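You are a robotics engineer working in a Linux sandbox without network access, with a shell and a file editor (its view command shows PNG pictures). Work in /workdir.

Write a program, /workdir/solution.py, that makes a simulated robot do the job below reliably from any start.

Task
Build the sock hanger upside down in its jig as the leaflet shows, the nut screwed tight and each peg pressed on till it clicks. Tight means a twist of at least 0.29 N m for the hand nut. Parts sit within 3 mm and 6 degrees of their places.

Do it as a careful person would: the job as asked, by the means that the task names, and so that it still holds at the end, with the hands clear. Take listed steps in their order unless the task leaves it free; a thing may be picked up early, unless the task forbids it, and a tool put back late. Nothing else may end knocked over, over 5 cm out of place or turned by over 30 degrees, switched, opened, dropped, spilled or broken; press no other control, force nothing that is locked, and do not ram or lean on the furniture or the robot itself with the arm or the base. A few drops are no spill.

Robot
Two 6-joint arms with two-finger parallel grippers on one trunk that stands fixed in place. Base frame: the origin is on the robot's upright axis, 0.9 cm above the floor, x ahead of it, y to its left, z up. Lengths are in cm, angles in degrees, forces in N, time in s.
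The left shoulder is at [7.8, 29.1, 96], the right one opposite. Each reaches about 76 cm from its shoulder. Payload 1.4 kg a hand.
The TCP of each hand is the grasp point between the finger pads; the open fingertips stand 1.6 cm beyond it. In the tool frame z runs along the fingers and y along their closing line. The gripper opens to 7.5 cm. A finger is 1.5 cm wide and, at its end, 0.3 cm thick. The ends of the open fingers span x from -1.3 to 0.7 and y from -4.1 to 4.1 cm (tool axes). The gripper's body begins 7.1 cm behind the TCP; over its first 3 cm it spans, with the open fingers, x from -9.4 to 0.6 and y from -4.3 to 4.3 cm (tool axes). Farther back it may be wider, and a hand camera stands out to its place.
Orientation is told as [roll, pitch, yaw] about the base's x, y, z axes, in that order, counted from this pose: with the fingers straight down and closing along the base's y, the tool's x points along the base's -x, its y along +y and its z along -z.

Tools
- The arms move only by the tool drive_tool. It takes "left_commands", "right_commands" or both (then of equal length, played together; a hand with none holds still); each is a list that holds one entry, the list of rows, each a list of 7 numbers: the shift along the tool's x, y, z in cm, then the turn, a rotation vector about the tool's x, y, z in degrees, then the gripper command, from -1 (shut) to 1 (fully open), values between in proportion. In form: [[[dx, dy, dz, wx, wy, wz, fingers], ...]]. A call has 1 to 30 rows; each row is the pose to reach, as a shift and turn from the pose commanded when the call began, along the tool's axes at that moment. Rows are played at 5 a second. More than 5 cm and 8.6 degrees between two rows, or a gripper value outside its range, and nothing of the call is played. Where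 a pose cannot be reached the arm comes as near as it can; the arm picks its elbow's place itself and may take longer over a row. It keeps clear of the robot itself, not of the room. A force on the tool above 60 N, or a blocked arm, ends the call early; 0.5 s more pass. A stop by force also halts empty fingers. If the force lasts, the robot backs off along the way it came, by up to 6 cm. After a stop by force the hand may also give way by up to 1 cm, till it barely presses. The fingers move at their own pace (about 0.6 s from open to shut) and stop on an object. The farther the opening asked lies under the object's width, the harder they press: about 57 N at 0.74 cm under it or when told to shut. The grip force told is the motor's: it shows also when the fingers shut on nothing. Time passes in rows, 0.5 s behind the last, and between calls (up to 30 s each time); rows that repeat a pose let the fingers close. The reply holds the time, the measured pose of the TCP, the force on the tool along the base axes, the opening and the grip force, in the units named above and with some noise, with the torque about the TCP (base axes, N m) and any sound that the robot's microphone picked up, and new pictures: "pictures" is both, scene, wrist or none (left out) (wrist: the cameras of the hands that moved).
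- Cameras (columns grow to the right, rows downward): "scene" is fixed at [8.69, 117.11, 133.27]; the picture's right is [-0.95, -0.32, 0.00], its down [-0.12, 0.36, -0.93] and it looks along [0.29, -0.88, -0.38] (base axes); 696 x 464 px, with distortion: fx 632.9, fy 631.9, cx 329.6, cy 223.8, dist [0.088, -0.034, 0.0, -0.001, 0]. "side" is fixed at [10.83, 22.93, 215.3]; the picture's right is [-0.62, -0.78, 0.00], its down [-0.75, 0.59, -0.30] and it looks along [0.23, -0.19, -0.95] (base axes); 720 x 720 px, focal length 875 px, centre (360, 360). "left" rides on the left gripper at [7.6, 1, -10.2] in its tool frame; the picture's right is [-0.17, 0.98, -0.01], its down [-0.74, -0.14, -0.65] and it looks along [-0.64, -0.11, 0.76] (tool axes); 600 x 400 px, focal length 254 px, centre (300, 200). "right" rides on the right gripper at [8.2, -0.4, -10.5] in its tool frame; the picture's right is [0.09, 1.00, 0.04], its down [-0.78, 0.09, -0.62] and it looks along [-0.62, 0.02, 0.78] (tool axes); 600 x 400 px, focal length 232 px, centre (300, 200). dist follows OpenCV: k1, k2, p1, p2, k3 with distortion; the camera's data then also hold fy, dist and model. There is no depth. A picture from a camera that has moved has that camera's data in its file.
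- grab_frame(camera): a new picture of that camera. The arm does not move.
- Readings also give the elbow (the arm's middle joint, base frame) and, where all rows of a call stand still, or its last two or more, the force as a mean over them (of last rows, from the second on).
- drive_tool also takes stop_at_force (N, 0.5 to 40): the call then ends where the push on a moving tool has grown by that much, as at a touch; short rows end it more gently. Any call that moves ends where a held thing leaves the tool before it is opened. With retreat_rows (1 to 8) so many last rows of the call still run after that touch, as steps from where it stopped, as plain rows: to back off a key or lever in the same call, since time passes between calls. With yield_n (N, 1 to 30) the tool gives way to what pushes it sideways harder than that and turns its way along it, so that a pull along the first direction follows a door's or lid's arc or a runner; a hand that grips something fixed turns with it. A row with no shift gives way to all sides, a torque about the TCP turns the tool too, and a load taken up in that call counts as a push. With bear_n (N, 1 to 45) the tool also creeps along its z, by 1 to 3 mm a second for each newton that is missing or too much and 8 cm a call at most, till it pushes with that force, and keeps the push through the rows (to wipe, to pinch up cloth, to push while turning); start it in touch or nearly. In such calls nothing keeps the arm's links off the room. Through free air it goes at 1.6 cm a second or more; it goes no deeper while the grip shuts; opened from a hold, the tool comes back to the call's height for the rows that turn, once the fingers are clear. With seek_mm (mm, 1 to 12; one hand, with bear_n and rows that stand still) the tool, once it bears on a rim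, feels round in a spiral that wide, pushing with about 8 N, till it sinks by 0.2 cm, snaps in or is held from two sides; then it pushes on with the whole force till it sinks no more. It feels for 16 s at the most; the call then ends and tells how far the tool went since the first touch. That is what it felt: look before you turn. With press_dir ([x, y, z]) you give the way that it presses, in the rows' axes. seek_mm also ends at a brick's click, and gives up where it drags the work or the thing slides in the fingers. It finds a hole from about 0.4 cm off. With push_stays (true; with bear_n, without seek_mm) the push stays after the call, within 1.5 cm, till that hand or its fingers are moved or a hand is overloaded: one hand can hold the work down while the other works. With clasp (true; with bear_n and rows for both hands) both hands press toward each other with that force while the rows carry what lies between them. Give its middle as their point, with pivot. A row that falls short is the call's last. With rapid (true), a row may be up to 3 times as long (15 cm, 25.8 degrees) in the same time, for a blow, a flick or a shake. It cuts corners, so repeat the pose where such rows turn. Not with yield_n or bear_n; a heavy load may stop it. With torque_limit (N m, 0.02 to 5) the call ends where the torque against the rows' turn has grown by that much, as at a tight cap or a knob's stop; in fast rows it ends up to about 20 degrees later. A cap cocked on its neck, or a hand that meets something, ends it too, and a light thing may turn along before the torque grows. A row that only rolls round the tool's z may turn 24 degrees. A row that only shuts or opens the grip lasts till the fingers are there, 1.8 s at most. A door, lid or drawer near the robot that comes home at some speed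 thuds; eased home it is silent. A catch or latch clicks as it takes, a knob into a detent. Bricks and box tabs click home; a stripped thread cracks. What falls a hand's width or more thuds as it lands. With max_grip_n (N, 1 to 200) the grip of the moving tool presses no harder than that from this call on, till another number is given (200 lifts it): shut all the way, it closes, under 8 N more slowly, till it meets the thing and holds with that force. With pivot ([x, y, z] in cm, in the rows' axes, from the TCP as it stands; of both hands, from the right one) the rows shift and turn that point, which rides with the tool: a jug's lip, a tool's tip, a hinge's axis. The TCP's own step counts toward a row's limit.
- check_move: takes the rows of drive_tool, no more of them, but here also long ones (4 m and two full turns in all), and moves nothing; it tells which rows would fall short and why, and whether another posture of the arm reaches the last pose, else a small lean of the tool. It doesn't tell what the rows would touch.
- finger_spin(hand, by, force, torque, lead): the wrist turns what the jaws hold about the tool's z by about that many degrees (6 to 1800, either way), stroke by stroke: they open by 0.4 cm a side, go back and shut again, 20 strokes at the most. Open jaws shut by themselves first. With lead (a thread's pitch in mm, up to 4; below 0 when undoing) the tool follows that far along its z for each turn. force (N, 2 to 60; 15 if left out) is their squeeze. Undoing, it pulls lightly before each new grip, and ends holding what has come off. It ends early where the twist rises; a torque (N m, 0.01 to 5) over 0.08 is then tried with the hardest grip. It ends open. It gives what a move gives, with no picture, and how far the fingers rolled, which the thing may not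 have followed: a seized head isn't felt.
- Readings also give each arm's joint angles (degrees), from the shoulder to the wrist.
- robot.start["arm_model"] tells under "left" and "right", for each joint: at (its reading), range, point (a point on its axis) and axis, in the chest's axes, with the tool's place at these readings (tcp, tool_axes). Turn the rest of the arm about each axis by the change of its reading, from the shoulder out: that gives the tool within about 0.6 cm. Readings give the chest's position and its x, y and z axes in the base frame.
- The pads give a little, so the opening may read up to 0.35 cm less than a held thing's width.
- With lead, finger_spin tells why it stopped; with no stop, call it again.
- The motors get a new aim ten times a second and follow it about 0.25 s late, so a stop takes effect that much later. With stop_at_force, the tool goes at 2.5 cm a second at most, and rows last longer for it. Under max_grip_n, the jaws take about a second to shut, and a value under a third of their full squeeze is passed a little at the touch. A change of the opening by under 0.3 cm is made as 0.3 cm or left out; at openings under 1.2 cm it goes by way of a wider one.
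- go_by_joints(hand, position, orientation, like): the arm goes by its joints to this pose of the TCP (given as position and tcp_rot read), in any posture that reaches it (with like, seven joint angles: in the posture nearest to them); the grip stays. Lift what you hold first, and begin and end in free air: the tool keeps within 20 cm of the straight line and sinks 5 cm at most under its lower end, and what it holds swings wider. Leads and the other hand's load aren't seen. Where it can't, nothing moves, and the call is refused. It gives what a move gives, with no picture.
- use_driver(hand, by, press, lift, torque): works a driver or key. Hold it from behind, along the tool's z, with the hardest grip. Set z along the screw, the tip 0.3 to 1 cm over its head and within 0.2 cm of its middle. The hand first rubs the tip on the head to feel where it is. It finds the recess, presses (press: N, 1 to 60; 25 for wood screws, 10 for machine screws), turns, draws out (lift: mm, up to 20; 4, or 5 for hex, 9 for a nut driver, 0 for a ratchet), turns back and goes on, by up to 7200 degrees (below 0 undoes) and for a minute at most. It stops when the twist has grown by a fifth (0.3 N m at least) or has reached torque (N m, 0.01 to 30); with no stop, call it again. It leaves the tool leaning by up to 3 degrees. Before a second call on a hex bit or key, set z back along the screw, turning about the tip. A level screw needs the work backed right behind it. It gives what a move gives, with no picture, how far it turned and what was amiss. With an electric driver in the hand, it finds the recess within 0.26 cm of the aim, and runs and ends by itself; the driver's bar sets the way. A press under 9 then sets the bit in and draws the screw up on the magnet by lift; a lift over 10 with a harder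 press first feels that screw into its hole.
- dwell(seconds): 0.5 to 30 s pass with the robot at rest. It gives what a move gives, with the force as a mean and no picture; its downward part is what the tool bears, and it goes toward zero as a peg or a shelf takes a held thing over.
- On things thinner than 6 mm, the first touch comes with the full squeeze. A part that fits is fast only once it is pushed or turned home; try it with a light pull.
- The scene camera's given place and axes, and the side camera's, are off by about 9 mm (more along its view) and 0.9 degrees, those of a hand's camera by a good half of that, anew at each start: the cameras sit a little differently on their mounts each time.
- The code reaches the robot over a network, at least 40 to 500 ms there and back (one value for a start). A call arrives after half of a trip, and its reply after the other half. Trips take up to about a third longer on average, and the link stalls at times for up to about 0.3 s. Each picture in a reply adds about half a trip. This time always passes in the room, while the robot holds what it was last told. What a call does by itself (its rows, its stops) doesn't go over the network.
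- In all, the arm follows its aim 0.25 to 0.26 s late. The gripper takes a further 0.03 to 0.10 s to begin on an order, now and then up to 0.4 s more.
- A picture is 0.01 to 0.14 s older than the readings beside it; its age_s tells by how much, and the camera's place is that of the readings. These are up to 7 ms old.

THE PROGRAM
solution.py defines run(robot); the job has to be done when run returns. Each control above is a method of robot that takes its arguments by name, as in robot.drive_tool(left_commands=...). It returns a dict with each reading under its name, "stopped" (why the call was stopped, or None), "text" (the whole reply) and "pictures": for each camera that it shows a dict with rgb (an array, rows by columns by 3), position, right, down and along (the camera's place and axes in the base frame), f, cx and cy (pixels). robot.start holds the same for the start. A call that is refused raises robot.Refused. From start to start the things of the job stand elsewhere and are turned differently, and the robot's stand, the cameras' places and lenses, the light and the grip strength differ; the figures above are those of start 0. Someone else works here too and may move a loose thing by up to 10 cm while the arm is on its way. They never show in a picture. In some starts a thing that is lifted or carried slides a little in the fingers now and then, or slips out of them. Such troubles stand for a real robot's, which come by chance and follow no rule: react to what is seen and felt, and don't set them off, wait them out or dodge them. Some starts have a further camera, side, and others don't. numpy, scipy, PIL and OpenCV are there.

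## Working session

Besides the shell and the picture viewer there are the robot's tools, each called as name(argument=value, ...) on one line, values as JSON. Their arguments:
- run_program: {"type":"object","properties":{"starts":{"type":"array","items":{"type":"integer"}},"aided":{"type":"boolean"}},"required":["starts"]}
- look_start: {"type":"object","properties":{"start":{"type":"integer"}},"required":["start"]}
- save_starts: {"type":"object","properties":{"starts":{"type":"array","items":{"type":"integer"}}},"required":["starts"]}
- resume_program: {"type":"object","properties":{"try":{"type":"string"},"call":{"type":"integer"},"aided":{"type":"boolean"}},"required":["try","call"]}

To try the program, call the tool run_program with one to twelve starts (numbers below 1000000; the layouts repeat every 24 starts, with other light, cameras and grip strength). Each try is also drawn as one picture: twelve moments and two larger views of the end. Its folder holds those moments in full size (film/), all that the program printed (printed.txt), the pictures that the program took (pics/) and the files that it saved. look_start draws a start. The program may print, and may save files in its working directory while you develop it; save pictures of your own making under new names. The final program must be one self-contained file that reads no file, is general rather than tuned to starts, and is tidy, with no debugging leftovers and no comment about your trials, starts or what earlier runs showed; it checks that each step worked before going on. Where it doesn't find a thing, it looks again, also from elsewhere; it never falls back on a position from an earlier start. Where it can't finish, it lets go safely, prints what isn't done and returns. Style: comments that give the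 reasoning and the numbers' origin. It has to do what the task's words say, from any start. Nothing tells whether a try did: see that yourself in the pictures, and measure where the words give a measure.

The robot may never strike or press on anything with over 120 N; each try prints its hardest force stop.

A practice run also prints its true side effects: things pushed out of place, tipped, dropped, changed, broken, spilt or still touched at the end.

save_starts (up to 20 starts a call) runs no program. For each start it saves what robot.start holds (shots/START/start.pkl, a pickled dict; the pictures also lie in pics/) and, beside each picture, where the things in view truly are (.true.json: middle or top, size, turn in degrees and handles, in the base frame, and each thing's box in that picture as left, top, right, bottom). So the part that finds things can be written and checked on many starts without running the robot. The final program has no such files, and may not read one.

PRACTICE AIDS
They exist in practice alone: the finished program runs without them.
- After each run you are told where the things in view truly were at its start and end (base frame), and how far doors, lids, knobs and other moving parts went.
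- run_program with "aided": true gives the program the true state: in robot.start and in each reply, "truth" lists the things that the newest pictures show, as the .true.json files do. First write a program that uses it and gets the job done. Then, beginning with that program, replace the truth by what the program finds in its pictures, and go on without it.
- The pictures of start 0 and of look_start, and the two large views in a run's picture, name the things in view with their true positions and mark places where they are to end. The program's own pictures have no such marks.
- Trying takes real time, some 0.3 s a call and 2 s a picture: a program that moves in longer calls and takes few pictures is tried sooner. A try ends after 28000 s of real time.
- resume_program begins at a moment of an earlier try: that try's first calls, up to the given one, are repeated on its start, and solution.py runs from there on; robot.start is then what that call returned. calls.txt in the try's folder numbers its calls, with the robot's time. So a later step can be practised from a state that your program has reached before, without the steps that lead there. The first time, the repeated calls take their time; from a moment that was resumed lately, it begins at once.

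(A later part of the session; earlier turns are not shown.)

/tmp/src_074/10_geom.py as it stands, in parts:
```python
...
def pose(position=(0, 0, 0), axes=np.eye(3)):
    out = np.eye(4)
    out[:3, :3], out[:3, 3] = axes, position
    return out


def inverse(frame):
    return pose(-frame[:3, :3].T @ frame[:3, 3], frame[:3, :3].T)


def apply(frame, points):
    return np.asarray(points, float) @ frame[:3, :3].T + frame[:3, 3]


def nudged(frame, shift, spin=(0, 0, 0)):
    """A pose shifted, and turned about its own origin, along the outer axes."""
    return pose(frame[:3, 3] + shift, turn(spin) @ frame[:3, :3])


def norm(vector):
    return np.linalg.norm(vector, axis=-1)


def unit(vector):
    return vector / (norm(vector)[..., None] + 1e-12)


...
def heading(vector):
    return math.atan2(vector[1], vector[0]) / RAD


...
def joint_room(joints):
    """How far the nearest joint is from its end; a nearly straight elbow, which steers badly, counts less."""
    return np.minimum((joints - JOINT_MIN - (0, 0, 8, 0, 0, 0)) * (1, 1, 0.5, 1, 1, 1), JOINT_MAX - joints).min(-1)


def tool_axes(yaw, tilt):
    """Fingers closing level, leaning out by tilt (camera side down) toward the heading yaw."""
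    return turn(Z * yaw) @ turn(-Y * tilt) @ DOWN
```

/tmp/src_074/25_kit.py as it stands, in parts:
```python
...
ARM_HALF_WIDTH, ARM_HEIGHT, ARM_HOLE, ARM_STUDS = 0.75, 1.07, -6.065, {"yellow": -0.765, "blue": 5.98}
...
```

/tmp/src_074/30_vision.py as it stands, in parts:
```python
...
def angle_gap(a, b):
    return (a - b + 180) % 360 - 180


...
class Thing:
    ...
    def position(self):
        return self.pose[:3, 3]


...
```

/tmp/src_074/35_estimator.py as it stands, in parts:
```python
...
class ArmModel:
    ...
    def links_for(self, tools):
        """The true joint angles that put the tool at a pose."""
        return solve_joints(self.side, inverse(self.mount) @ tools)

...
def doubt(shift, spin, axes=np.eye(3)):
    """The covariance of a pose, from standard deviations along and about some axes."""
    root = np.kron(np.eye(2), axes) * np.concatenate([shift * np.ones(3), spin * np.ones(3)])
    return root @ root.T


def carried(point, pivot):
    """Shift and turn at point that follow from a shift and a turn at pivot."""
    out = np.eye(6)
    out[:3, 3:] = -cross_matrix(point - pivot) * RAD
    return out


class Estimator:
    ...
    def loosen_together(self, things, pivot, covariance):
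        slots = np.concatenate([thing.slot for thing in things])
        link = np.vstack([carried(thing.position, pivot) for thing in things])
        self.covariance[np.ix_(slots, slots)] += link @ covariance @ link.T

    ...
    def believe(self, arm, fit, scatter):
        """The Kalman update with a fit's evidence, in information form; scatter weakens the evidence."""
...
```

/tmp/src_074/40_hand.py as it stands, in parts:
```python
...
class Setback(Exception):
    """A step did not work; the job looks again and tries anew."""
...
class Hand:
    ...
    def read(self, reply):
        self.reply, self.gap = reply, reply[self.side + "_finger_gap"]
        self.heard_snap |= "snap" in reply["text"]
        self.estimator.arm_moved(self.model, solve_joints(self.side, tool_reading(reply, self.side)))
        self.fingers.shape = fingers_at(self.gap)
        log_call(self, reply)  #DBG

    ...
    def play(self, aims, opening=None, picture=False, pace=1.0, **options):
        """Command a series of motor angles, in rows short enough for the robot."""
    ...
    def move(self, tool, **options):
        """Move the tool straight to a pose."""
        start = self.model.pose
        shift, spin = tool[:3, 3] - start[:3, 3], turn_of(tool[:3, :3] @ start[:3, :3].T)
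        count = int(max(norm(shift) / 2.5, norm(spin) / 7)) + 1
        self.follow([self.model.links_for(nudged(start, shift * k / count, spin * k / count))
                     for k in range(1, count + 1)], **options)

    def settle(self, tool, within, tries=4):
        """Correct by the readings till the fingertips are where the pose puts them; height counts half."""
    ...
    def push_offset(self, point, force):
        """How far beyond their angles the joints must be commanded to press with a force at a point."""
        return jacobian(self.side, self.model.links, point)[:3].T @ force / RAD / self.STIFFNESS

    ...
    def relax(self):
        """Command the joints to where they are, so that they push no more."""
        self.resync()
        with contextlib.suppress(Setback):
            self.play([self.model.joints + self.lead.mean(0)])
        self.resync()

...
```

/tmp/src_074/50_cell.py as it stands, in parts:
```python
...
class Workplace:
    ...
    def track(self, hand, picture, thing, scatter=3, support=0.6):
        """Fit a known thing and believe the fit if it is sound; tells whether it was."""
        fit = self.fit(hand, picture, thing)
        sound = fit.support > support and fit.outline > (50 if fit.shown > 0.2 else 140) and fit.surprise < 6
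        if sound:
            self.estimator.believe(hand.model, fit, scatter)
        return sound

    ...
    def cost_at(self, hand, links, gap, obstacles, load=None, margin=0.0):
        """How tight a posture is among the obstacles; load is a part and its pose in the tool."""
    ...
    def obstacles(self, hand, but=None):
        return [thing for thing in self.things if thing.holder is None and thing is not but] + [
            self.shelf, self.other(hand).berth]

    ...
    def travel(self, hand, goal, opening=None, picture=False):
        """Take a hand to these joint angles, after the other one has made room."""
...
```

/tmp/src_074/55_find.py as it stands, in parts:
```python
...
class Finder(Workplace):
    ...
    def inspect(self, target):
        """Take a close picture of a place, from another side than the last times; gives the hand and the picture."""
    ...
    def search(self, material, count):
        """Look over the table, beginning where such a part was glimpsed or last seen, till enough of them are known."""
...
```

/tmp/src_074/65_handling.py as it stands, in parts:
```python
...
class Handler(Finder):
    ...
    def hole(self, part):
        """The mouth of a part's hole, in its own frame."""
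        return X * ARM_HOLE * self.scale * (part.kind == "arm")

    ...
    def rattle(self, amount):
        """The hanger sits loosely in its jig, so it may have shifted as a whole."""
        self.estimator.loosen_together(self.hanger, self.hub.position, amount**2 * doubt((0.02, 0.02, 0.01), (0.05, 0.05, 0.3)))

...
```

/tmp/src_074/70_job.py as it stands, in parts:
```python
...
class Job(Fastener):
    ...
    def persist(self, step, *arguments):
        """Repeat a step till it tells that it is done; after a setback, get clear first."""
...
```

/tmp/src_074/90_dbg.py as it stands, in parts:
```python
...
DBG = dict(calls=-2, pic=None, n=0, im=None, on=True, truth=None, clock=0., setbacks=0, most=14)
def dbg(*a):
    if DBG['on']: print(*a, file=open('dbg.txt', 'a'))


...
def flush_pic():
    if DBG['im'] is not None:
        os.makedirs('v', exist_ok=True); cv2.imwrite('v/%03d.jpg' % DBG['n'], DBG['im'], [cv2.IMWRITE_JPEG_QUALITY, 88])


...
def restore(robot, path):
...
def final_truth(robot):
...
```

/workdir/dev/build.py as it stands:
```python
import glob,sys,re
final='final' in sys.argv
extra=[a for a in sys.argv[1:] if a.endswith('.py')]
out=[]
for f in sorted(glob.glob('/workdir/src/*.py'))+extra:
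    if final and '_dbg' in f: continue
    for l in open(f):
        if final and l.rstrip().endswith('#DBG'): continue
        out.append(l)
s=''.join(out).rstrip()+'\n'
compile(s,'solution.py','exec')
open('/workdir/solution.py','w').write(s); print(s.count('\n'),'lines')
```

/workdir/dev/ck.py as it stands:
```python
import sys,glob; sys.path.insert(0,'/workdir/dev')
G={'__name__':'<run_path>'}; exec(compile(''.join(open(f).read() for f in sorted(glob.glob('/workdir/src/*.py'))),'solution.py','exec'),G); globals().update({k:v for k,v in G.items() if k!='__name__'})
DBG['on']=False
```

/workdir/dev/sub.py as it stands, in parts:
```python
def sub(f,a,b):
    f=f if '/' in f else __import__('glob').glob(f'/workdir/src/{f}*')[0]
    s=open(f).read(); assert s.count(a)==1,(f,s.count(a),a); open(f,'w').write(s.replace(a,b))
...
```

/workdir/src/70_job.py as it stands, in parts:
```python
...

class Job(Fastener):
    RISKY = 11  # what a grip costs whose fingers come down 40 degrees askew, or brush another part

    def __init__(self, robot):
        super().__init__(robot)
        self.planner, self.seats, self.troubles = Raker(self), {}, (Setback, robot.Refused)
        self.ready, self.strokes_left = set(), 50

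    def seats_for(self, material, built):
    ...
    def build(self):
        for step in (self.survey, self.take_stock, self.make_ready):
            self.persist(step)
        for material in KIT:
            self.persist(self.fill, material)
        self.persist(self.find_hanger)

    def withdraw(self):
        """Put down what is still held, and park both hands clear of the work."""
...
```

```bash
cd /workdir; ls runs/05[1-8]*/red1.0.pkl | tr '\n' ' '; ls runs/052_start78/*.pkl | xargs -n1 basename | tr '\n' ' '; cat dev/callof.sh; python dev/build.py; cat > /tmp/y.py <<'E'
exec(open('/workdir/dev/ck.py').read())
import glob,re
w=lambda a:(np.array(a)+45)%90-45
for d in sorted(glob.glob('runs/05[12]_*')):
    out=[]
    for st in ('teal4.0','dark1.0','yellow4.0','red1.0'):
        try: W=restore(None,f'{d}/{st}.pkl')[0]
        except Exception as e: continue
        h=heading(W.hub.pose[:3,0]); j=heading(W.jig.pose[:3,0])
        out.append('%s hub %+.1f %s'%(st[:2],w(h-j),np.round([w(heading(s.part.pose[:3,0])-j) for s in W.seats['teal']],1)))
    t=open(d+'/dbg.txt').read()
    m=re.search(r'FINAL hanger arm (.*)',t); n=re.search(r'FINAL hand nut (.*)',t)
    tr=''
    if m and eval(n[1]):
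        c=np.array(eval(n[1])[0][1:3]); A=[np.array(a[1:3])-c for a in eval(m[1])]
        A.sort(key=lambda a:(np.degrees(np.arctan2(a[1],a[0]))-h+45)%360)
        tr=np.round([w(np.degrees(np.arctan2(a[1],a[0]))-j)*1.55 for a in A],1)
    print(d[5:],' | '.join(out),'TRUE mm',tr)
E
python /tmp/y.py 2>&1 | tail -22
```

```text
runs/051_start61/red1.0.pkl runs/051_start62/red1.0.pkl runs/051_start65/red1.0.pkl runs/051_start72/red1.0.pkl runs/051_start73/red1.0.pkl runs/051_start74/red1.0.pkl runs/051_start75/red1.0.pkl runs/052_start66/red1.0.pkl runs/052_start76/red1.0.pkl runs/052_start77/red1.0.pkl runs/052_start78/red1.0.pkl runs/052_start79/red1.0.pkl runs/052_start80/red1.0.pkl runs/052_start81/red1.0.pkl runs/052_start82/red1.0.pkl runs/052_start83/red1.0.pkl runs/052_start84/red1.0.pkl runs/053_start84/red1.0.pkl runs/054_start83/red1.0.pkl runs/055_start83/red1.0.pkl runs/056_start83/red1.0.pkl runs/057_start84/red1.0.pkl runs/058_start84/red1.0.pkl blue1.0.pkl blue2.0.pkl blue3.0.pkl blue3.5.pkl blue4.0.pkl dark0.5.pkl dark1.0.pkl orange1.0.pkl red0.5.pkl red1.0.pkl stock.pkl teal0.0.pkl teal1.0.pkl teal2.0.pkl teal3.0.pkl teal4.0.pkl yellow0.0.pkl yellow0.5.pkl yellow1.0.pkl yellow2.0.pkl yellow3.0.pkl yellow4.0.pkl #!/bin/bash
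# callof.sh RUN START : checkpoints with their call numbers
d=$(ls -d /workdir/runs/*$1_start$2); grep "^SAVED" $d/dbg.txt | awk '{c[$2]=$4} END{for(k in c) print c[k], k}' | sort -n | while read t n; do echo -n "$n=$(awk -v t=$t '$2==t{print $1}' $d/calls.txt | tail -1) "; done; echo
3021 lines
051_start61 te hub +0.1 [ 1.2 -0.2  0.2 -1.9] | da hub -0.8 [ 0.3 -1.3 -0.7 -2.6] | ye hub -0.4 [-1.6 -0.5  1.4 -0.7] | re hub -0.5 [-2.1 -0.5 -2.2 -0.9] TRUE mm 
051_start62 te hub +0.2 [-0.5  0.4  1.   1.1] | da hub -0.8 [-1.7 -0.5 -0.1  0.1] | ye hub +0.2 [ 0.   0.7 -0.9  1.3] | re hub -0.5 [-0.4 -0.1 -2.5  0.7] TRUE mm 
051_start65 te hub -0.6 [-2.9 -0.9 -0.3 -0.4] | da hub -0.7 [-3.3 -1.4 -0.9 -0.9] | ye hub -0.8 [-3.1 -1.4 -1.4 -1.7] | re hub +0.6 [-1.7 -0.4 -0.1  1.3] TRUE mm 
051_start66 te hub -0.1 [ 0.1 -0.4 -0.  -0.7] | da hub -0.3 [ 0.1 -0.3 -0.  -1. ] | ye hub -0.4 [-2.1 -0.4  0.1 -1. ] TRUE mm 
051_start72 te hub +0.3 [-0.7  0.3  0.6 -0.3] | da hub -0.9 [-2.  -0.5  0.1 -1.5] | ye hub -1.0 [-1.4 -0.5 -0.4 -2.7] | re hub -0.0 [-0.  -0.1 -0.  -2.1] TRUE mm 
051_start73 te hub +0.1 [-1.   0.4 -0.3 -1.7] | da hub -1.1 [-2.5 -1.  -1.6 -3.3] | ye hub -1.1 [-2.2 -1.5 -1.5 -2.5] | re hub +0.0 [-0.9 -0.5 -0.7 -1.4] TRUE mm 
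051_start74 te hub +0.1 [-0.   0.1  0.7  0.4] | da hub -1.0 [-0.9 -0.7  0.5 -0.3] | ye hub -0.3 [-0.6 -1.4 -2.2 -0.9] | re hub +0.5 [ 0.7 -0.6 -1.9  0.4] TRUE mm 
051_start75 te hub +0.4 [ 0.4  0.8 -0.1  1.1] | da hub -0.9 [-0.7 -0.1 -1.1  0. ] | ye hub -0.3 [-0.2 -0.6 -1.1 -2.2] | re hub +0.3 [ 0.1  0.2 -1.6 -0.9] TRUE mm 
052_start66 te hub +0.1 [ 0.2  0.4 -0.4  1.1] | da hub -0.1 [ 0.4  0.3 -0.7  0.8] | ye hub -0.8 [-1.9 -0.5  0.  -1.9] | re hub -1.2 [-2.8 -0.8 -0.1 -2.5] TRUE mm 
052_start76 te hub -0.9 [-3.3 -0.7 -0.9 -1.1] | da hub -0.7 [-3.4 -1.2 -1.1 -1.4] | ye hub -0.4 [-2.  -1.4 -1.  -1. ] | re hub +0.0 [-1.5 -0.8 -0.5 -0.2] TRUE mm 
052_start77 te hub -0.1 [-0.6 -0.3  0.2 -0.5] | da hub -1.2 [-1.8 -1.6 -0.8 -1.6] | ye hub -0.6 [-0.5 -0.8 -2.4 -2. ] | re hub +0.1 [-0.2 -1.  -1.8 -1.2] TRUE mm 
052_start78 te hub -0.5 [ 0.3 -0.4 -1.3 -0.5] | da hub -1.1 [-0.9 -1.7 -2.4 -1.6] | ye hub +1.1 [-0.1  1.1  2.7  0.8] | re hub +0.0 [-0.9 -0.5  2.2 -0. ] TRUE mm 
052_start79 te hub -0.4 [-0.2 -0.8 -0.5 -0.5] | da hub -0.7 [-0.8 -1.7 -1.1 -1.4] | ye hub -0.5 [-1.4 -0.9 -0.7 -1.5] | re hub -0.0 [-1.1 -0.3  0.  -1. ] TRUE mm 
052_start80 te hub -0.7 [-1.4 -0.7 -1.6 -1.1] | da hub -0.9 [-2.1 -1.9 -2.5 -1.7] | ye hub +0.6 [-1.9 -0.8 -0.6 -0.5] | re hub +0.1 [-2.3 -1.4 -0.7 -1. ] TRUE mm 
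052_start81 te hub -0.3 [-2.2 -0.5  1.6 -0.8] | da hub -1.0 [-2.2 -0.3  0.9 -1. ] | ye hub -0.4 [-2.8  1.5  0.5 -1.3] | re hub -0.2 [-2.5  1.6  0.7 -0.5] TRUE mm 
052_start82 te hub +0.3 [-1.3  0.7  0.4  0.7] | da hub -0.4 [-1.7  0.3 -0.   0.4] | ye hub +0.7 [-0.2  1.1  1.7  2. ] | re hub -0.2 [-1.1  0.4  0.8  2.3] TRUE mm 
052_start83 te hub -0.3 [ 1.5 -0.2 -1.8 -0.4] | da hub -1.2 [ 0.3 -1.5 -2.9 -1.5] | ye hub -1.4 [-1.8 -4.  -3.7 -2.4] | re hub -0.2 [-0.6 -2.4 -2.6 -1.3] TRUE mm 
052_start84 te hub -0.5 [-0.9 -1.1 -0.3  0.6] | da hub -0.2 [-0.4 -1.  -0.4  0.7] | ye hub +0.2 [-2.3 -2.4 -2.3 -1.6] | re hub +0.0 [-2.7 -2.4 -2.6 -2. ] TRUE mm 
```

```bash
cd /workdir; grep -n "def finger_points" -A10 src/40_hand.py; grep -n "def angle_gap" -A3 src/10_geom.py; grep -n "SHUT_TIP\|^PAD" src/*.py | head; cat > src/69_true.py <<'E'


# ---------------------------------------------------------------------------
# Straightening. The ribs let an arm turn on its pin by 4 degrees either way,
# which is 8 mm at its outer peg, and pressing a peg on can turn it that far.
# ---------------------------------------------------------------------------

class Straightener(Fastener):
    STRAIGHT = 0.9  # degrees: 2 mm at the outer peg
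    BETWEEN_PEGS = np.mean(list(ARM_STUDS.values()))

    @property
    def arms(self):
        return [part for part in self.hanger if part.kind == "arm"]

    def skew(self, arm):
        return angle_gap(4 * heading(arm.pose[:3, 0]), 4 * heading(self.hub.pose[:3, 0])) / 4

    def gauge(self, hand, amount):
        """See how the arms stand, after each may have turned on its pin by about that many degrees; gives those that showed."""
        picture, shown = hand.picture(), []
        self.rattle(2 * amount)
        self.track(hand, picture, self.jig)
        for arm in self.arms:
            pin = apply(arm.pose, self.hole(arm))
            riders = [part for part in self.hanger if norm(part.position - arm.position) < 7 * self.scale]
            self.estimator.loosen_together(riders, pin, amount**2 * doubt(0.02, (0.1, 0.1, 1)))
            guesses = np.outer((0, -1.5, 1.5), carried(arm.position, pin)[:, 5] * amount)
            fit = max((self.fit(hand, picture, arm, guess=guess) for guess in guesses), key=lambda fit: fit.merit)
            if fit.support > 0.75 and fit.outline > 80 and fit.surprise < 6:
                self.estimator.believe(hand.model, fit, 3)
                shown.append(arm)
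        self.track(hand, picture, self.hub, 5, 0.45)
        dbg("  GAUGE hub %.1f" % (angle_gap(4 * heading(self.hub.pose[:3, 0]), 4 * heading(self.jig.pose[:3, 0])) / 4), [("%.1f" % self.skew(a)) + "?" * (a not in shown) for a in self.arms], true_skews(self))  #DBG
        return shown

    def beside(self, arm, way):
        """A hand, and a pose in the arm's frame at which its shut fingertips touch the arm between the pegs, to push that way."""
        options = []
        for hand, yaw, tilt, x in itertools.product(self.hands, range(0, 360, 20), (0, 15, 30, 42), (-0.6, 0, 0.6)):
            axes = tool_axes(heading(way) + yaw, tilt)
            points = np.vstack([hand.FINGER_POINTS[:, :3] * (1, side, 1) for side in (1, -1)]) @ axes.T
            lowest = points[:, 2].min()
            tips, shafts = (points[points[:, 2] < lowest + height] for height in (0.7, 2))
            spot = apply(arm.pose, X * (self.BETWEEN_PEGS + x - np.mean(tips @ arm.pose[:3, 0])))
            # They pass 4 mm above the jig's post. Fingers that overhang their tips would ride up on the arm.
            tool = pose(spot - way * (ARM_HALF_WIDTH * self.scale + max(tips @ way)) + Z * (0.4 - lowest), axes)
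            options.append((5 * (max(shafts @ way) - max(tips @ way)) + tilt / 40 + abs(x), hand, tool))
        least, best = 20, None
        for cost, hand, tool in sorted(options, key=lambda option: option[0]):
            links = hand.model.links_for(np.array([tool] + [nudged(tool, Z * rise - way * 0.6) for rise in (0, 2, 4, 6.5)]))
            if cost < least and joint_room(links).min() > 5 and np.abs(links[:, 4]).max() < 70:
                cost += max(self.cost_at(hand, angles, 0, self.obstacles(hand, arm)) for angles in links)
                if cost < least:
                    least, best = cost, (hand, inverse(arm.pose) @ tool)
        if best is None:
            raise Setback("no hand gets beside the arm")
        dbg("BESIDE", best[0].side, "cost %.1f" % least, best[1][:3, 3], best[1][:3, 2], best[1][:3, 0])  #DBG
        return best

    def straighten(self, arm):
        """Push an arm sideways, a little farther and then a little harder each time, till it shows straight."""
        sense = -np.sign(self.skew(arm))
        way = sense * unit(arm.pose[:3, 1] * (1, 1, 0))
        hand, touch = self.beside(arm, way)
        self.travel(hand, hand.model.links_for(nudged(arm.pose @ touch, Z * 6.5 - way * 0.6)), 0, picture=True)
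        for rise in (2, 0):
            self.gauge(hand, 0.2)
            hand.settle(nudged(arm.pose @ touch, Z * rise - way * 0.6), within=0.15)
        # A degree is 1.5 mm here, and the hub's own play in the jig adds 2 mm.
        start, length, seen = arm.pose @ touch, 0.15 * abs(self.skew(arm)) + 0.2, -0.2
        for reach in np.arange(-0.2, length + 4, 0.08):
            if reach < length:
                hand.move(nudged(start, way * reach), free=False)
            else:  # the clamp holds it with some newtons; 12 are tried
                hand.play([hand.aim + hand.push_offset(apply(start, Z), way * 0.25)])
            gone = (apply(hand.model.pose, Z) - apply(start, Z)) @ way
            dbg("  push %.2f gone %.2f up %.2f" % (reach - length, gone, (hand.model.pose - start)[2, 3]))  #DBG
            if gone > seen + 0.05:
                seen = gone
                if arm not in self.gauge(hand, 0.4) or sense * self.skew(arm) > -0.3 or gone > length + 0.6:
                    break
        hand.relax()
        hand.move(nudged(hand.model.pose, -way * 0.6))
        hand.move(nudged(hand.model.pose, Z * 6.5))

    def true_up(self, pushed):
        """Straighten the most crooked arm, each twice at the most; tells whether none was left."""
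        for _ in range(2):
            self.gauge(self.inspect(self.hub.position + Z * 2)[0], 0.8)
        crooked = [arm for arm in self.arms if abs(self.skew(arm)) > self.STRAIGHT and pushed.count(arm) < 2]
        if crooked:
            pushed.append(max(crooked, key=lambda arm: abs(self.skew(arm))))
            self.straighten(pushed[-1])
        return not crooked
E
cat >> src/90_dbg.py <<'E'


def true_skews(W):
    T = DBG['truth'] or ()
    j = heading(W.jig.pose[:3, 0]); w = lambda a: (a + 45) % 90 - 45
    c = [t['centre'] for t in T if t['name'] in ('hand nut', 'clamp disc', 'hanger hub')]
    if not c: return ''
    c = np.mean(c, 0); out = []
    for a in W.arms:
        P = [np.array(t['centre']) - c for t in T if t['name'] == 'hanger arm']
        Yw = [t['yaw'] for t in T if t['name'] == 'hanger arm']
        m = [(p, y) for p, y in zip(P, Yw) if abs(angle_gap(heading(p), heading(a.pose[:3, 0]))) < 15]
        out.append('%.1f/%.0f' % (w(heading(m[0][0])), w(m[0][1])) if m else '-')
    return 'TRUE hub %s (est %.1f, jig %.1f) arms %s' % ([w(t['yaw'] + 45) for t in T if t['name'] == 'hanger hub'], w(heading(W.hub.pose[:3, 0])), w(j), ' '.join(out))
E
python - <<'E'
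exec(open('/workdir/dev/sub.py').read())
sub('70','class Job(Fastener):','class Job(Straightener):')
sub('70','''        self.persist(self.find_hanger)
''','''        self.persist(self.find_hanger)
        self.persist(self.true_up, [])
''')
E
cat > dev/ttrue.py <<'E'


def run(robot):
    import glob
    for d in glob.glob('/workdir/runs/05[1268]_*'):
        saved = [l.split()[-1] for l in open(d + '/dbg.txt') if l.startswith('SAVED red1.0')]
        if saved and abs(float(saved[-1]) - robot.start['clock']) < 1.5: break
    else: raise SystemExit('no checkpoint %s' % robot.start['clock'])
    job, = restore(robot, d + '/red1.0.pkl'); dbg('FROM', d)
    try:
        job.persist(job.find_hanger)
        final_truth(robot)
        job.persist(job.true_up, [])
        job.persist(job.withdraw)
    finally:
        final_truth(robot); flush_pic()
E
python dev/build.py dev/ttrue.py; for s in 81 84 83 80; do dev/callof.sh 052 $s | grep -o "red1.0=.*"; done; cat > /tmp/b.py <<'E'
exec(open('/workdir/dev/ck.py').read())
import time
for s in (81,84):
    W=restore(None,f'runs/052_start{s}/red1.0.pkl')[0]
    for a in W.arms:
        for k in (1,-1):
            t=time.time()
            try: h,T=W.beside(a,k*unit(a.pose[:3,1]*(1,1,0))); print(s,a.position.round(),round(W.skew(a),1),k,h.side,T[:3,3].round(1),T[:3,2].round(2),T[:3,0].round(2),round(time.time()-t,1))
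            except Setback as e: print(s,k,e)
E
python /tmp/b.py
```

```text
18:def finger_points():
19-    """Points on the +y finger, each with the room it wants: little at the tip, which the camera guides."""
20-    out = []
21-    for z in (1.58, 1.15, 0.6, 0.0, -0.6, -1.3, -2.2, -3.1, -4.0, -5.3, -6.3):
22-        far = np.interp(z, (-5.3, -4.0, -1.06, 1.58), (-9.4, -5.6, -2.93, -0.7))
23-        inner, outer = (np.interp(z, (-5.0, -1.06, 1.58), ys) for ys in ((0.33, 0.07, 0.0), (2.4, 0.75, 0.28)))
24-        room = np.interp(z, (-5.3, 0.0, 1.58), (0.7, 0.3, 0.22))
25-        out += [(x, y, z, room) for x in np.linspace(far, 0.55, 3 if z > 1 else 5 if z > -1 else 8) for y in (inner, outer)]
26-    return np.array(out)
27-
28-
src/25_kit.py:62:SHUT_TIP = frustum((*FINGER_TIP[:2], -FINGER_TIP[3], *FINGER_TIP[3:]))[0]
src/60_plan.py:7:PAD = np.array([(x, 0, z) for z in np.arange(-0.5, 1.6, 0.1) for x in np.arange(0.5, -0.7 + 0.845 * (z - 1.58), -0.1)])
src/60_plan.py:8:PAD_LENGTH = 2.6  # of a finger, level, as far as it comes down beside a part
src/62_rake.py:108:        place, tip = self.place, SHUT_TIP
3147 lines
red1.0=897 
red1.0=1019 
red1.0=1007 
red1.0=981 
81 [44.  5. 81.] 0.8 1 right [ 2.6 -1.3  2. ] [-0.   -0.01 -1.  ] [-0.    1.   -0.01] 0.2
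81 [44.  5. 81.] 0.8 -1 right [2.5 1.4 2. ] [-0.   -0.01 -1.  ] [-0.64 -0.77  0.01] 0.1
81 [54. 19. 81.] -2.4 1 left [ 2.6 -0.7  2. ] [ 0.   -0.49 -0.87] [ 0.    0.87 -0.49] 0.5
81 [54. 19. 81.] -2.4 -1 left [1.9 1.4 2. ] [ 0.    0.01 -1.  ] [-0.64 -0.77 -0.01] 0.1
81 [56.  7. 81.] -0.3 1 right [ 2.4 -1.9  2. ] [ 0.23  0.62 -0.75] [-0.25 -0.7  -0.67] 0.2
81 -1 no hand gets beside the arm
81 [41. 17. 81.] 1.8 1 left [ 2.  -1.4  2. ] [-0.  0. -1.] [-0.34  0.94  0.  ] 0.2
81 [41. 17. 81.] 1.8 -1 left [2.6 1.3 2. ] [-0.  0. -1.] [-0. -1. -0.] 0.1
84 1 no hand gets beside the arm
84 [60.  9. 82.] -2.7 -1 left [2.6 1.9 2. ] [-0.   -0.65 -0.76] [-0.    0.76 -0.65] 0.2
84 [58. -4. 82.] -2.0 1 right [ 2.6 -2.2  2.1] [-0.    0.49 -0.87] [-0.   -0.87 -0.49] 0.1
84 [58. -4. 82.] -2.0 -1 right [2.6 0.5 1.9] [-0.    0.66 -0.75] [-0.   -0.75 -0.66] 0.2
84 [44. -2. 82.] -2.6 1 right [ 2.6 -1.4  2. ] [-0.   -0.03 -1.  ] [-0.34  0.94 -0.03] 0.1
84 [44. -2. 82.] -2.6 -1 right [2.6 1.4 1.9] [-0.   -0.03 -1.  ] [ 0.   -1.    0.03] 0.1
84 [47. 11. 82.] -2.4 1 left [ 2.6 -1.4  2. ] [-0. -0. -1.] [-0.34  0.94 -0.  ] 0.1
84 [47. 11. 82.] -2.4 -1 left [3.3 1.4 2. ] [-0. -0. -1.] [ 0.34 -0.94  0.  ] 0.1
```

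```bash
cd /workdir; sed -i 's/range(0, 360, 20), (0, 15, 30, 42), (-0.6, 0, 0.6)/range(0, 360, 15), (0, 15, 30, 42, 52, 62), (-0.6, 0, 0.6, 1.2)/' src/69_true.py; python dev/build.py dev/ttrue.py; python /tmp/b.py | grep -E "no hand|\[5[6-9]|\[6"
```

```text
3147 lines
81 [56.  7. 81.] -0.3 1 right [ 3.1 -2.1  1.6] [-0.44  0.76 -0.47] [ 0.23 -0.41 -0.88] 0.5
81 [56.  7. 81.] -0.3 -1 right [2.6 0.6 1.8] [-0.    0.78 -0.62] [-0.   -0.62 -0.78] 1.1
84 [60.  9. 82.] -2.7 1 left [ 2.6 -0.7  1.8] [-0.   -0.78 -0.63] [-0.    0.63 -0.78] 0.7
84 [60.  9. 82.] -2.7 -1 left [2.2 2.1 1.7] [ 0.44 -0.76 -0.49] [-0.24  0.42 -0.87] 0.4
84 [58. -4. 82.] -2.0 1 right [ 2.6 -2.2  2.1] [-0.    0.49 -0.87] [-0.   -0.87 -0.49] 0.2
84 [58. -4. 82.] -2.0 -1 right [2.6 0.5 1.9] [-0.    0.66 -0.75] [-0.   -0.75 -0.66] 0.5
```

resume_program(try="052_start81", call=897, aided=true)

```text
start 81: the program ran to its end; ended at 1760 s after 195 calls; force stops 0; side effects: none; picture: runs/076_start81/film.png
truly, at the start (base frame, cm): hanger arm middle [32.9, 45.0, 74.5], turned -73.0 degrees; hanger arm middle [29.9, 28.4, 74.5], turned -96.0 degrees; hanger arm middle [43.0, 38.5, 74.5], turned -73.0 degrees; hanger arm middle [49.2, 32.7, 74.5], turned -74.0 degrees; clamp disc middle [62.0, 47.6, 73.9], turned 17.0 degrees; swivel peg middle [64.8, -23.0, 74.2], turned 147.0 degrees; swivel peg middle [62.9, 17.4, 74.2], turned 114.0 degrees; swivel peg middle [65.4, -5.3, 74.2], turned -64.0 degrees; swivel peg middle [30.8, 12.7, 74.2], turned -103.0 degrees; swivel peg middle [45.0, -16.0, 75.0], turned -78.0 degrees; swivel peg middle [35.8, 0.5, 74.2], turned -82.0 degrees; swivel peg middle [49.1, -31.1, 74.2], turned 88.0 degrees; swivel peg middle [63.7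, -12.9, 74.2], turned 86.0 degrees; hand nut middle [50.5, 4.2, 75.6], turned -116.0 degrees; swivel peg middle [49.0, -10.8, 75.0], turned -126.0 degrees; hanger hub middle [48.9, 11.8, 79.2], turned -79.0 degrees
truly, at the end (base frame, cm): hanger arm middle [43.9, 4.7, 81.9], turned -125.0 degrees; hanger arm middle [41.8, 16.8, 81.9], turned 145.0 degrees; hanger arm middle [53.8, 19.0, 81.9], turned 56.0 degrees; hanger arm middle [56.0, 6.9, 81.9], turned -35.0 degrees; clamp disc middle [48.9, 11.8, 82.4], turned -56.0 degrees; swivel peg middle [42.4, 16.4, 84.7], turned -168.0 degrees; swivel peg middle [37.1, 20.1, 84.6], turned 71.0 degrees; swivel peg middle [44.3, 5.4, 84.6], turned -128.0 degrees; swivel peg middle [57.0, 23.7, 84.7], turned 148.0 degrees; swivel peg middle [53.3, 18.3, 84.6], turned -154.0 degrees; swivel peg middle [60.8, 3.6, 84.6], turned 24.0 degrees; swivel peg middle [55.4, 7.3, 84.6], turned -140.0 degrees; swivel peg middle [40.6, 0.0, 84.6], turned 160.0 degrees; hand nut middle [48.9, 11.8, 84.1], turned 37.0 degrees; swivel peg middle [48.9, 11.8, 87.0], turned -168.0 degrees
```

```bash
cd /workdir; grep -E "FROM|GAUGE|BESIDE|SETBACK|FINAL|  push " runs/075_start81/dbg.txt | cut -c1-250 | head -120
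```

```text
grep: runs/075_start81/dbg.txt: No such file or directory
```

```bash
cd /workdir; ls -d --full-time runs/07[56]*; ls --full-time runs/076_start81/ | head; grep -E "FROM|GAUGE|BESIDE|SETBACK|FINAL|  push " runs/076_start81/dbg.txt | awk '/  push/{p=$0; next} {print $0, p; p=""}' | cut -c1-330 | head -70
```

```text
drwxr-xr-x 5 agent agent 4096 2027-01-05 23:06:36.227656271 +0000 runs/076_start81
total 1580
-rw-r--r-- 1 agent agent   25593 1970-01-01 00:00:00.000000000 +0000 calls.txt
-rw-r--r-- 1 agent agent   92150 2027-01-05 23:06:03.591072032 +0000 dbg.txt
drwxr-xr-x 2 agent agent    4096 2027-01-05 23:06:36.203656270 +0000 film
-rw-r--r-- 1 agent agent 1284181 1970-01-01 00:00:00.000000000 +0000 film.png
-rw-r--r-- 1 agent agent   10385 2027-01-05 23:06:02.192877225 +0000 lead.txt
drwxr-xr-x 2 agent agent    4096 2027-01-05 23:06:03.568285413 +0000 pics
-rw-r--r-- 1 agent agent       0 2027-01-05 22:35:36.839588311 +0000 printed.txt
-rw-r--r-- 1 agent agent  176924 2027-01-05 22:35:36.529536093 +0000 solution.py
drwxr-xr-x 2 agent agent    4096 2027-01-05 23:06:03.591072032 +0000 v
FROM /workdir/runs/052_start81 
FINAL swivel peg [(0, 42.2, 16.1, 84.7), (0, 36.6, 19.4, 84.6), (0, 44.6, 5.2, 84.6), (0, 57.3, 23.6, 84.7), (0, 53.5, 18.3, 84.6), (0, 61.1, 4.0, 84.6), (0, 55.6, 7.5, 84.6), (1, 41.1, -0.3, 84.6), (0, 48.9, 11.8, 87.0)] 
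FINAL hanger arm [(0, 44.2, 4.5, 81.9), (0, 41.6, 16.4, 81.9), (0, 53.9, 18.9, 81.9), (0, 56.2, 7.1, 81.9)] 
FINAL clamp disc [(0, 48.9, 11.9, 82.4)] 
FINAL hand nut [(0, 48.9, 11.8, 84.1)] 
FINAL hanger hub [(0, 48.9, 11.8, 79.2)] 
  GAUGE hub 0.2 ['0.9?', '-2.2?', '0.6', '2.3'] TRUE hub [-34.0] (est -33.2, jig -33.4) arms -32.7/-32 -35.3/-36 -33.0/-33 -32.0/-31 
  GAUGE hub 0.2 ['1.0', '-2.4', '0.9', '2.3?'] TRUE hub [-34.0] (est -33.2, jig -33.4) arms -32.7/-32 -35.3/-36 -33.0/-33 -32.0/-31 
BESIDE left cost 8.1 [ 2.59 -0.39  1.94] [ 0.   -0.66 -0.75] [ 0.    0.75 -0.66] 
  GAUGE hub 0.2 ['1.0?', '-2.6', '0.9?', '2.3?'] TRUE hub [-34.0] (est -33.2, jig -33.4) arms -32.7/-32 -35.3/-36 -33.0/-33 -32.0/-31 
  GAUGE hub 0.1 ['1.0?', '-2.5', '0.7', '2.3?'] TRUE hub [-34.0] (est -33.3, jig -33.4) arms -32.7/-32 -35.3/-36 -33.0/-33 -32.0/-31 
  GAUGE hub 0.3 ['1.0?', '-2.2', '0.8', '2.3?'] TRUE hub [-33.0] (est -33.1, jig -33.4) arms -32.1/-31 -33.8/-35 -31.5/-32 -31.1/-30   push -0.29 gone -0.14 up 0.13
  GAUGE hub 0.5 ['1.0?', '-2.1', '1.0', '2.3?'] TRUE hub [-33.0] (est -32.9, jig -33.4) arms -31.9/-31 -34.1/-35 -31.9/-32 -30.4/-30   push -0.21 gone -0.00 up 0.21
  GAUGE hub 0.6 ['1.0?', '-2.0', '1.0', '2.3?'] TRUE hub [-33.0] (est -32.8, jig -33.4) arms -31.9/-31 -33.7/-34 -31.9/-32 -31.0/-30   push -0.05 gone 0.17 up 0.37
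  GAUGE hub 0.8 ['1.0?', '-1.6', '0.9', '2.3?'] TRUE hub [-33.0] (est -32.6, jig -33.4) arms -31.9/-31 -33.1/-34 -31.9/-32 -31.0/-30   push 0.27 gone 0.26 up 0.32
  GAUGE hub 1.0 ['1.0?', '-0.9', '0.8', '2.3?'] TRUE hub [-33.0] (est -32.4, jig -33.4) arms -31.9/-31 -32.8/-33 -31.9/-32 -30.4/-30   push 0.67 gone 0.38 up 0.34
  GAUGE hub 1.3 ['1.0?', '-0.4', '0.7', '2.3?'] TRUE hub [-33.0] (est -32.1, jig -33.4) arms -31.9/-31 -32.2/-32 -31.9/-32 -30.4/-30   push 0.83 gone 0.45 up 0.31
  GAUGE hub 1.5 ['1.0?', '0.2', '0.4', '2.3?'] TRUE hub [-33.0] (est -31.9, jig -33.4) arms -31.9/-31 -32.2/-32 -31.9/-32 -31.0/-30   push 0.99 gone 0.51 up 0.31
  GAUGE hub 1.2 ['1.3', '0.4', '0.6', '2.3'] TRUE hub [-33.0] (est -32.2, jig -33.4) arms -31.9/-31 -32.2/-32 -31.9/-32 -31.3/-30 
  GAUGE hub 1.0 ['1.4', '0.4', '0.6?', '2.2'] TRUE hub [-33.0] (est -32.4, jig -33.4) arms -31.9/-31 -32.2/-32 -31.9/-32 -31.3/-30 
BESIDE left cost 0.8 [2.61 1.26 1.99] [-0.    0.01 -1.  ] [-0.   -1.   -0.01] 
  GAUGE hub 1.0 ['1.6', '0.5?', '0.8', '2.4'] TRUE hub [-33.0] (est -32.4, jig -33.4) arms -31.9/-31 -32.2/-32 -31.9/-32 -31.3/-30 
  GAUGE hub 1.0 ['1.6', '0.5?', '0.8?', '2.5'] TRUE hub [-33.0] (est -32.4, jig -33.4) arms -31.9/-31 -32.2/-32 -31.9/-32 -31.3/-30 
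  GAUGE hub 1.0 ['1.7', '1.0', '0.9?', '2.4'] TRUE hub [-33.0] (est -32.4, jig -33.4) arms -31.9/-31 -32.2/-32 -31.9/-32 -31.3/-30   push -0.70 gone -0.13 up 0.01
  GAUGE hub 0.9 ['1.6', '1.0', '0.9?', '2.4'] TRUE hub [-33.0] (est -32.5, jig -33.4) arms -31.9/-31 -32.2/-32 -31.9/-32 -31.3/-30   push -0.62 gone -0.08 up 0.00
  GAUGE hub 0.3 ['1.5', '1.0', '0.9?', '2.2'] TRUE hub [-34.0] (est -33.1, jig -33.4) arms -32.8/-32 -32.8/-33 -32.8/-33 -32.2/-31   push -0.54 gone 0.11 up 0.02
  GAUGE hub -0.5 ['1.4', '0.9', '0.9?', '2.2'] TRUE hub [-35.0] (est -33.9, jig -33.4) arms -33.7/-33 -34.1/-34 -34.2/-34 -32.8/-32   push -0.38 gone 0.24 up 0.11
  GAUGE hub -0.8 ['1.6', '1.0', '0.9?', '2.1'] TRUE hub [-35.0] (est -34.2, jig -33.4) arms -33.7/-33 -34.1/-34 -34.2/-34 -32.8/-33   push -0.06 gone 0.30 up -0.00
  GAUGE hub -0.9 ['1.6', '1.1', '0.9?', '2.0'] TRUE hub [-35.0] (est -34.3, jig -33.4) arms -33.7/-33 -34.1/-34 -34.2/-34 -33.3/-33   push 0.02 gone 0.35 up -0.01
  GAUGE hub -1.0 ['1.7', '1.2', '0.9?', '1.7'] TRUE hub [-35.0] (est -34.4, jig -33.4) arms -33.7/-33 -34.1/-34 -34.2/-34 -33.7/-33   push 0.26 gone 0.43 up -0.00
  GAUGE hub -1.0 ['1.7', '1.2', '0.9?', '1.0'] TRUE hub [-35.0] (est -34.5, jig -33.4) arms -33.7/-33 -34.1/-34 -34.2/-34 -34.2/-34   push 0.66 gone 0.53 up -0.00
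  GAUGE hub -1.0 ['1.7', '1.2', '0.9?', '0.7'] TRUE hub [-35.0] (est -34.5, jig -33.4) arms -33.7/-33 -34.6/-34 -34.2/-34 -34.2/-34   push 0.74 gone 0.58 up 0.01
  GAUGE hub -1.0 ['1.7', '1.1', '0.9?', '0.3'] TRUE hub [-35.0] (est -34.5, jig -33.4) arms -33.7/-33 -34.6/-34 -34.2/-34 -34.6/-35   push 0.90 gone 0.63 up 0.00
  GAUGE hub -1.1 ['1.7', '1.1', '0.9?', '-0.1'] TRUE hub [-35.0] (est -34.5, jig -33.4) arms -33.7/-33 -34.6/-34 -34.2/-34 -35.2/-35   push 1.06 gone 0.71 up 0.02
  GAUGE hub -1.0 ['1.7?', '1.1?', '1.0', '-0.3'] TRUE hub [-35.0] (est -34.4, jig -33.4) arms -33.7/-33 -34.1/-34 -34.2/-34 -35.2/-35 
  GAUGE hub -1.0 ['1.7?', '1.1?', '0.9', '-0.3'] TRUE hub [-35.0] (est -34.5, jig -33.4) arms -33.7/-33 -34.1/-34 -34.2/-34 -35.2/-35 
BESIDE right cost 2.6 [2.95 2.09 2.03] [-0.25 -0.44 -0.86] [ 0.43  0.75 -0.51] 
  GAUGE hub -1.0 ['1.6', '0.9', '1.1', '-0.3'] TRUE hub [-35.0] (est -34.5, jig -33.4) arms -33.7/-33 -34.1/-34 -34.2/-34 -35.2/-35 
  GAUGE hub -1.1 ['1.6', '1.0?', '1.1?', '-0.3?'] TRUE hub [-35.0] (est -34.5, jig -33.4) arms -33.7/-33 -34.1/-34 -34.2/-34 -35.2/-35 
  GAUGE hub -1.1 ['1.7', '1.0?', '1.2?', '-0.2?'] TRUE hub [-35.0] (est -34.5, jig -33.4) arms -33.7/-33 -34.1/-34 -34.2/-34 -35.2/-35   push -0.64 gone -0.14 up -0.18
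  GAUGE hub -1.1 ['1.8', '1.0?', '1.2?', '-0.2?'] TRUE hub [-35.0] (est -34.5, jig -33.4) arms -33.7/-33 -34.1/-34 -34.2/-34 -35.2/-35   push -0.48 gone -0.05 up -0.23
  GAUGE hub -1.1 ['1.8', '1.0?', '1.2?', '-0.2?'] TRUE hub [-35.0] (est -34.5, jig -33.4) arms -33.7/-33 -34.1/-34 -34.2/-34 -35.2/-35   push -0.40 gone 0.02 up -0.20
  GAUGE hub -1.3 ['1.5', '1.0?', '1.2?', '-0.2?'] TRUE hub [-35.0] (est -34.7, jig -33.4) arms -33.7/-33 -34.1/-34 -34.2/-34 -35.2/-35   push -0.16 gone 0.09 up -0.05
  GAUGE hub -1.3 ['1.5', '1.0?', '1.2?', '-0.2?'] TRUE hub [-35.0] (est -34.7, jig -33.4) arms -34.2/-34 -34.1/-34 -34.2/-34 -35.2/-35   push 0.08 gone 0.22 up 0.13
  GAUGE hub -1.4 ['1.3', '1.0?', '1.2?', '-0.2?'] TRUE hub [-35.0] (est -34.8, jig -33.4) arms -34.2/-34 -34.1/-34 -34.2/-34 -35.2/-35   push 0.32 gone 0.43 up 0.19
  GAUGE hub -1.5 ['1.2', '1.0?', '1.2?', '-0.2?'] TRUE hub [-35.0] (est -34.9, jig -33.4) arms -34.2/-34 -34.1/-34 -34.2/-34 -35.2/-35   push 0.56 gone 0.57 up 0.30
  GAUGE hub -1.5 ['1.1', '1.0?', '1.2?', '-0.2?'] TRUE hub [-35.0] (est -34.9, jig -33.4) arms -34.6/-34 -34.1/-34 -34.2/-34 -35.2/-35   push 0.72 gone 0.79 up 0.39
  GAUGE hub -1.6 ['1.0', '1.0?', '1.2?', '-0.2?'] TRUE hub [-35.0] (est -35.0, jig -33.4) arms -35.2/-35 -34.6/-34 -34.2/-34 -35.2/-35   push 0.88 gone 0.86 up 0.44
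  GAUGE hub -1.8 ['0.8', '1.1?', '1.2?', '-0.2?'] TRUE hub [-35.0] (est -35.2, jig -33.4) arms -35.2/-35 -34.6/-34 -34.2/-34 -35.2/-35   push 1.04 gone 0.95 up 0.45
  GAUGE hub -1.8 ['0.8', '1.1?', '1.2?', '-0.2?'] TRUE hub [-35.0] (est -35.2, jig -33.4) arms -35.2/-35 -34.6/-34 -34.2/-34 -35.2/-35   push 1.20 gone 1.16 up 0.55
  GAUGE hub -1.7 ['0.3', '1.1?', '1.5', '0.2'] TRUE hub [-35.0] (est -35.1, jig -33.4) arms -35.2/-35 -34.1/-34 -34.2/-34 -35.2/-35 
  GAUGE hub -1.3 ['0.1?', '0.8', '1.1', '-0.0?'] TRUE hub [-35.0] (est -34.7, jig -33.4) arms -35.2/-35 -34.1/-34 -34.2/-34 -35.2/-35 
BESIDE right cost 10.3 [2.62 0.6  1.8 ] [-0.    0.78 -0.62] [-0.   -0.62 -0.78] 
  GAUGE hub -1.3 ['0.1?', '0.7', '1.0', '-0.0?'] TRUE hub [-35.0] (est -34.7, jig -33.4) arms -35.2/-35 -34.1/-34 -34.2/-34 -35.2/-35 
  GAUGE hub -1.2 ['0.1?', '0.8?', '1.1', '-0.0?'] TRUE hub [-35.0] (est -34.7, jig -33.4) arms -35.2/-35 -34.1/-34 -34.2/-34 -35.2/-35 
  GAUGE hub -1.3 ['0.1?', '0.8?', '1.1', '-0.0?'] TRUE hub [-35.0] (est -34.7, jig -33.4) arms -35.2/-35 -34.1/-34 -34.2/-34 -35.2/-35   push -0.25 gone -0.02 up 0.18
  GAUGE hub -1.3 ['0.1?', '0.8?', '1.1', '-0.0?'] TRUE hub [-35.0] (est -34.7, jig -33.4) arms -35.2/-35 -34.1/-34 -34.2/-34 -35.2/-35   push -0.09 gone 0.18 up 0.30
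  GAUGE hub -1.3 ['0.1?', '0.8?', '1.0', '-0.0?'] TRUE hub [-35.0] (est -34.8, jig -33.4) arms -35.4/-35 -34.4/-34 -33.9/-34 -35.5/-35   push 0.47 gone 0.23 up 0.26
  GAUGE hub -1.5 ['0.1?', '0.8?', '0.5', '-0.0?'] TRUE hub [-35.0] (est -35.0, jig -33.4) arms -35.4/-35 -34.4/-34 -34.8/-35 -35.5/-35   push 0.79 gone 0.29 up 0.28
  GAUGE hub -1.7 ['0.1?', '0.7?', '0.0', '-0.0?'] TRUE hub [-35.0] (est -35.2, jig -33.4) arms -35.2/-35 -34.2/-34 -34.6/-35 -35.2/-35   push 1.43 gone 0.35 up 0.22
  GAUGE hub -1.3 ['-0.0', '1.0', '0.1', '0.1'] TRUE hub [-35.0] (est -34.7, jig -33.4) arms -35.2/-35 -34.2/-34 -34.6/-35 -35.2/-35 
  GAUGE hub -1.0 ['-0.6', '0.6', '-0.1?', '-0.2?'] TRUE hub [-35.0] (est -34.4, jig -33.4) arms -35.2/-35 -34.2/-34 -34.6/-35 -35.2/-35 
FINAL swivel peg [(0, 42.4, 16.4, 84.7), (0, 37.1, 20.1, 84.6), (0, 44.3, 5.4, 84.6), (0, 57.0, 23.7, 84.7), (0, 53.3, 18.3, 84.6), (0, 60.8, 3.6, 84.6), (0, 55.4, 7.3, 84.6), (0, 40.6, 0.0, 84.6), (0, 48.9, 11.8, 87.0)] 
FINAL hanger arm [(0, 43.9, 4.7, 81.9), (0, 41.8, 16.8, 81.9), (0, 53.8, 19.0, 81.9), (0, 56.0, 6.9, 81.9)] 
FINAL clamp disc [(0, 48.9, 11.8, 82.4)] 
FINAL hand nut [(0, 48.9, 11.8, 84.1)] 
FINAL hanger hub [] 
```

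```bash
cd /workdir; ls --full-time runs/076_start81/v | awk '{print substr($7,1,8)}' | tr '\n' ' '; stat -c '%w %n' runs/076_start81/{dbg,lead}.txt; for d in runs/074_*; do stat -c '%w %y' $d/printed.txt | awk -v d=$d '{print d, substr($2,1,8), substr($5,1,8)}'; done; ls runs/076_start81/pics/*.png | wc -l
```

```text
 23:00:49 23:00:52 23:00:55 23:00:56 23:01:11 23:01:14 23:01:20 23:01:28 23:01:38 23:01:42 23:01:47 23:01:53 23:01:55 23:01:58 23:01:59 23:02:01 23:02:03 23:02:07 23:02:13 23:02:25 23:02:28 23:02:35 23:02:45 23:02:49 23:02:53 23:02:58 23:03:07 23:03:12 23:03:15 23:03:17 23:03:18 23:03:20 23:03:21 23:03:26 23:03:37 23:03:44 23:03:53 23:03:58 23:04:03 23:04:08 23:04:13 23:04:20 23:04:25 23:04:33 23:04:35 23:04:47 23:04:53 23:05:13 23:05:23 23:05:41 23:05:56 23:05:58 23:06:03 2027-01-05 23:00:41.775643316 +0000 runs/076_start81/dbg.txt
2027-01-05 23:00:44.255643406 +0000 runs/076_start81/lead.txt
runs/074_start104 21:37:58 22:11:31
runs/074_start105 21:38:17 22:07:44
runs/074_start106 21:38:37 22:10:30
runs/074_start107 21:38:47 22:09:19
runs/074_start108 21:39:02 22:11:21
runs/074_start124 21:37:58 22:28:46
runs/074_start92 21:39:07 22:14:02
runs/074_start93 21:37:39 22:13:55
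runs/074_start94 21:39:24 22:18:12
runs/074_start95 21:38:07 22:13:14
58
```

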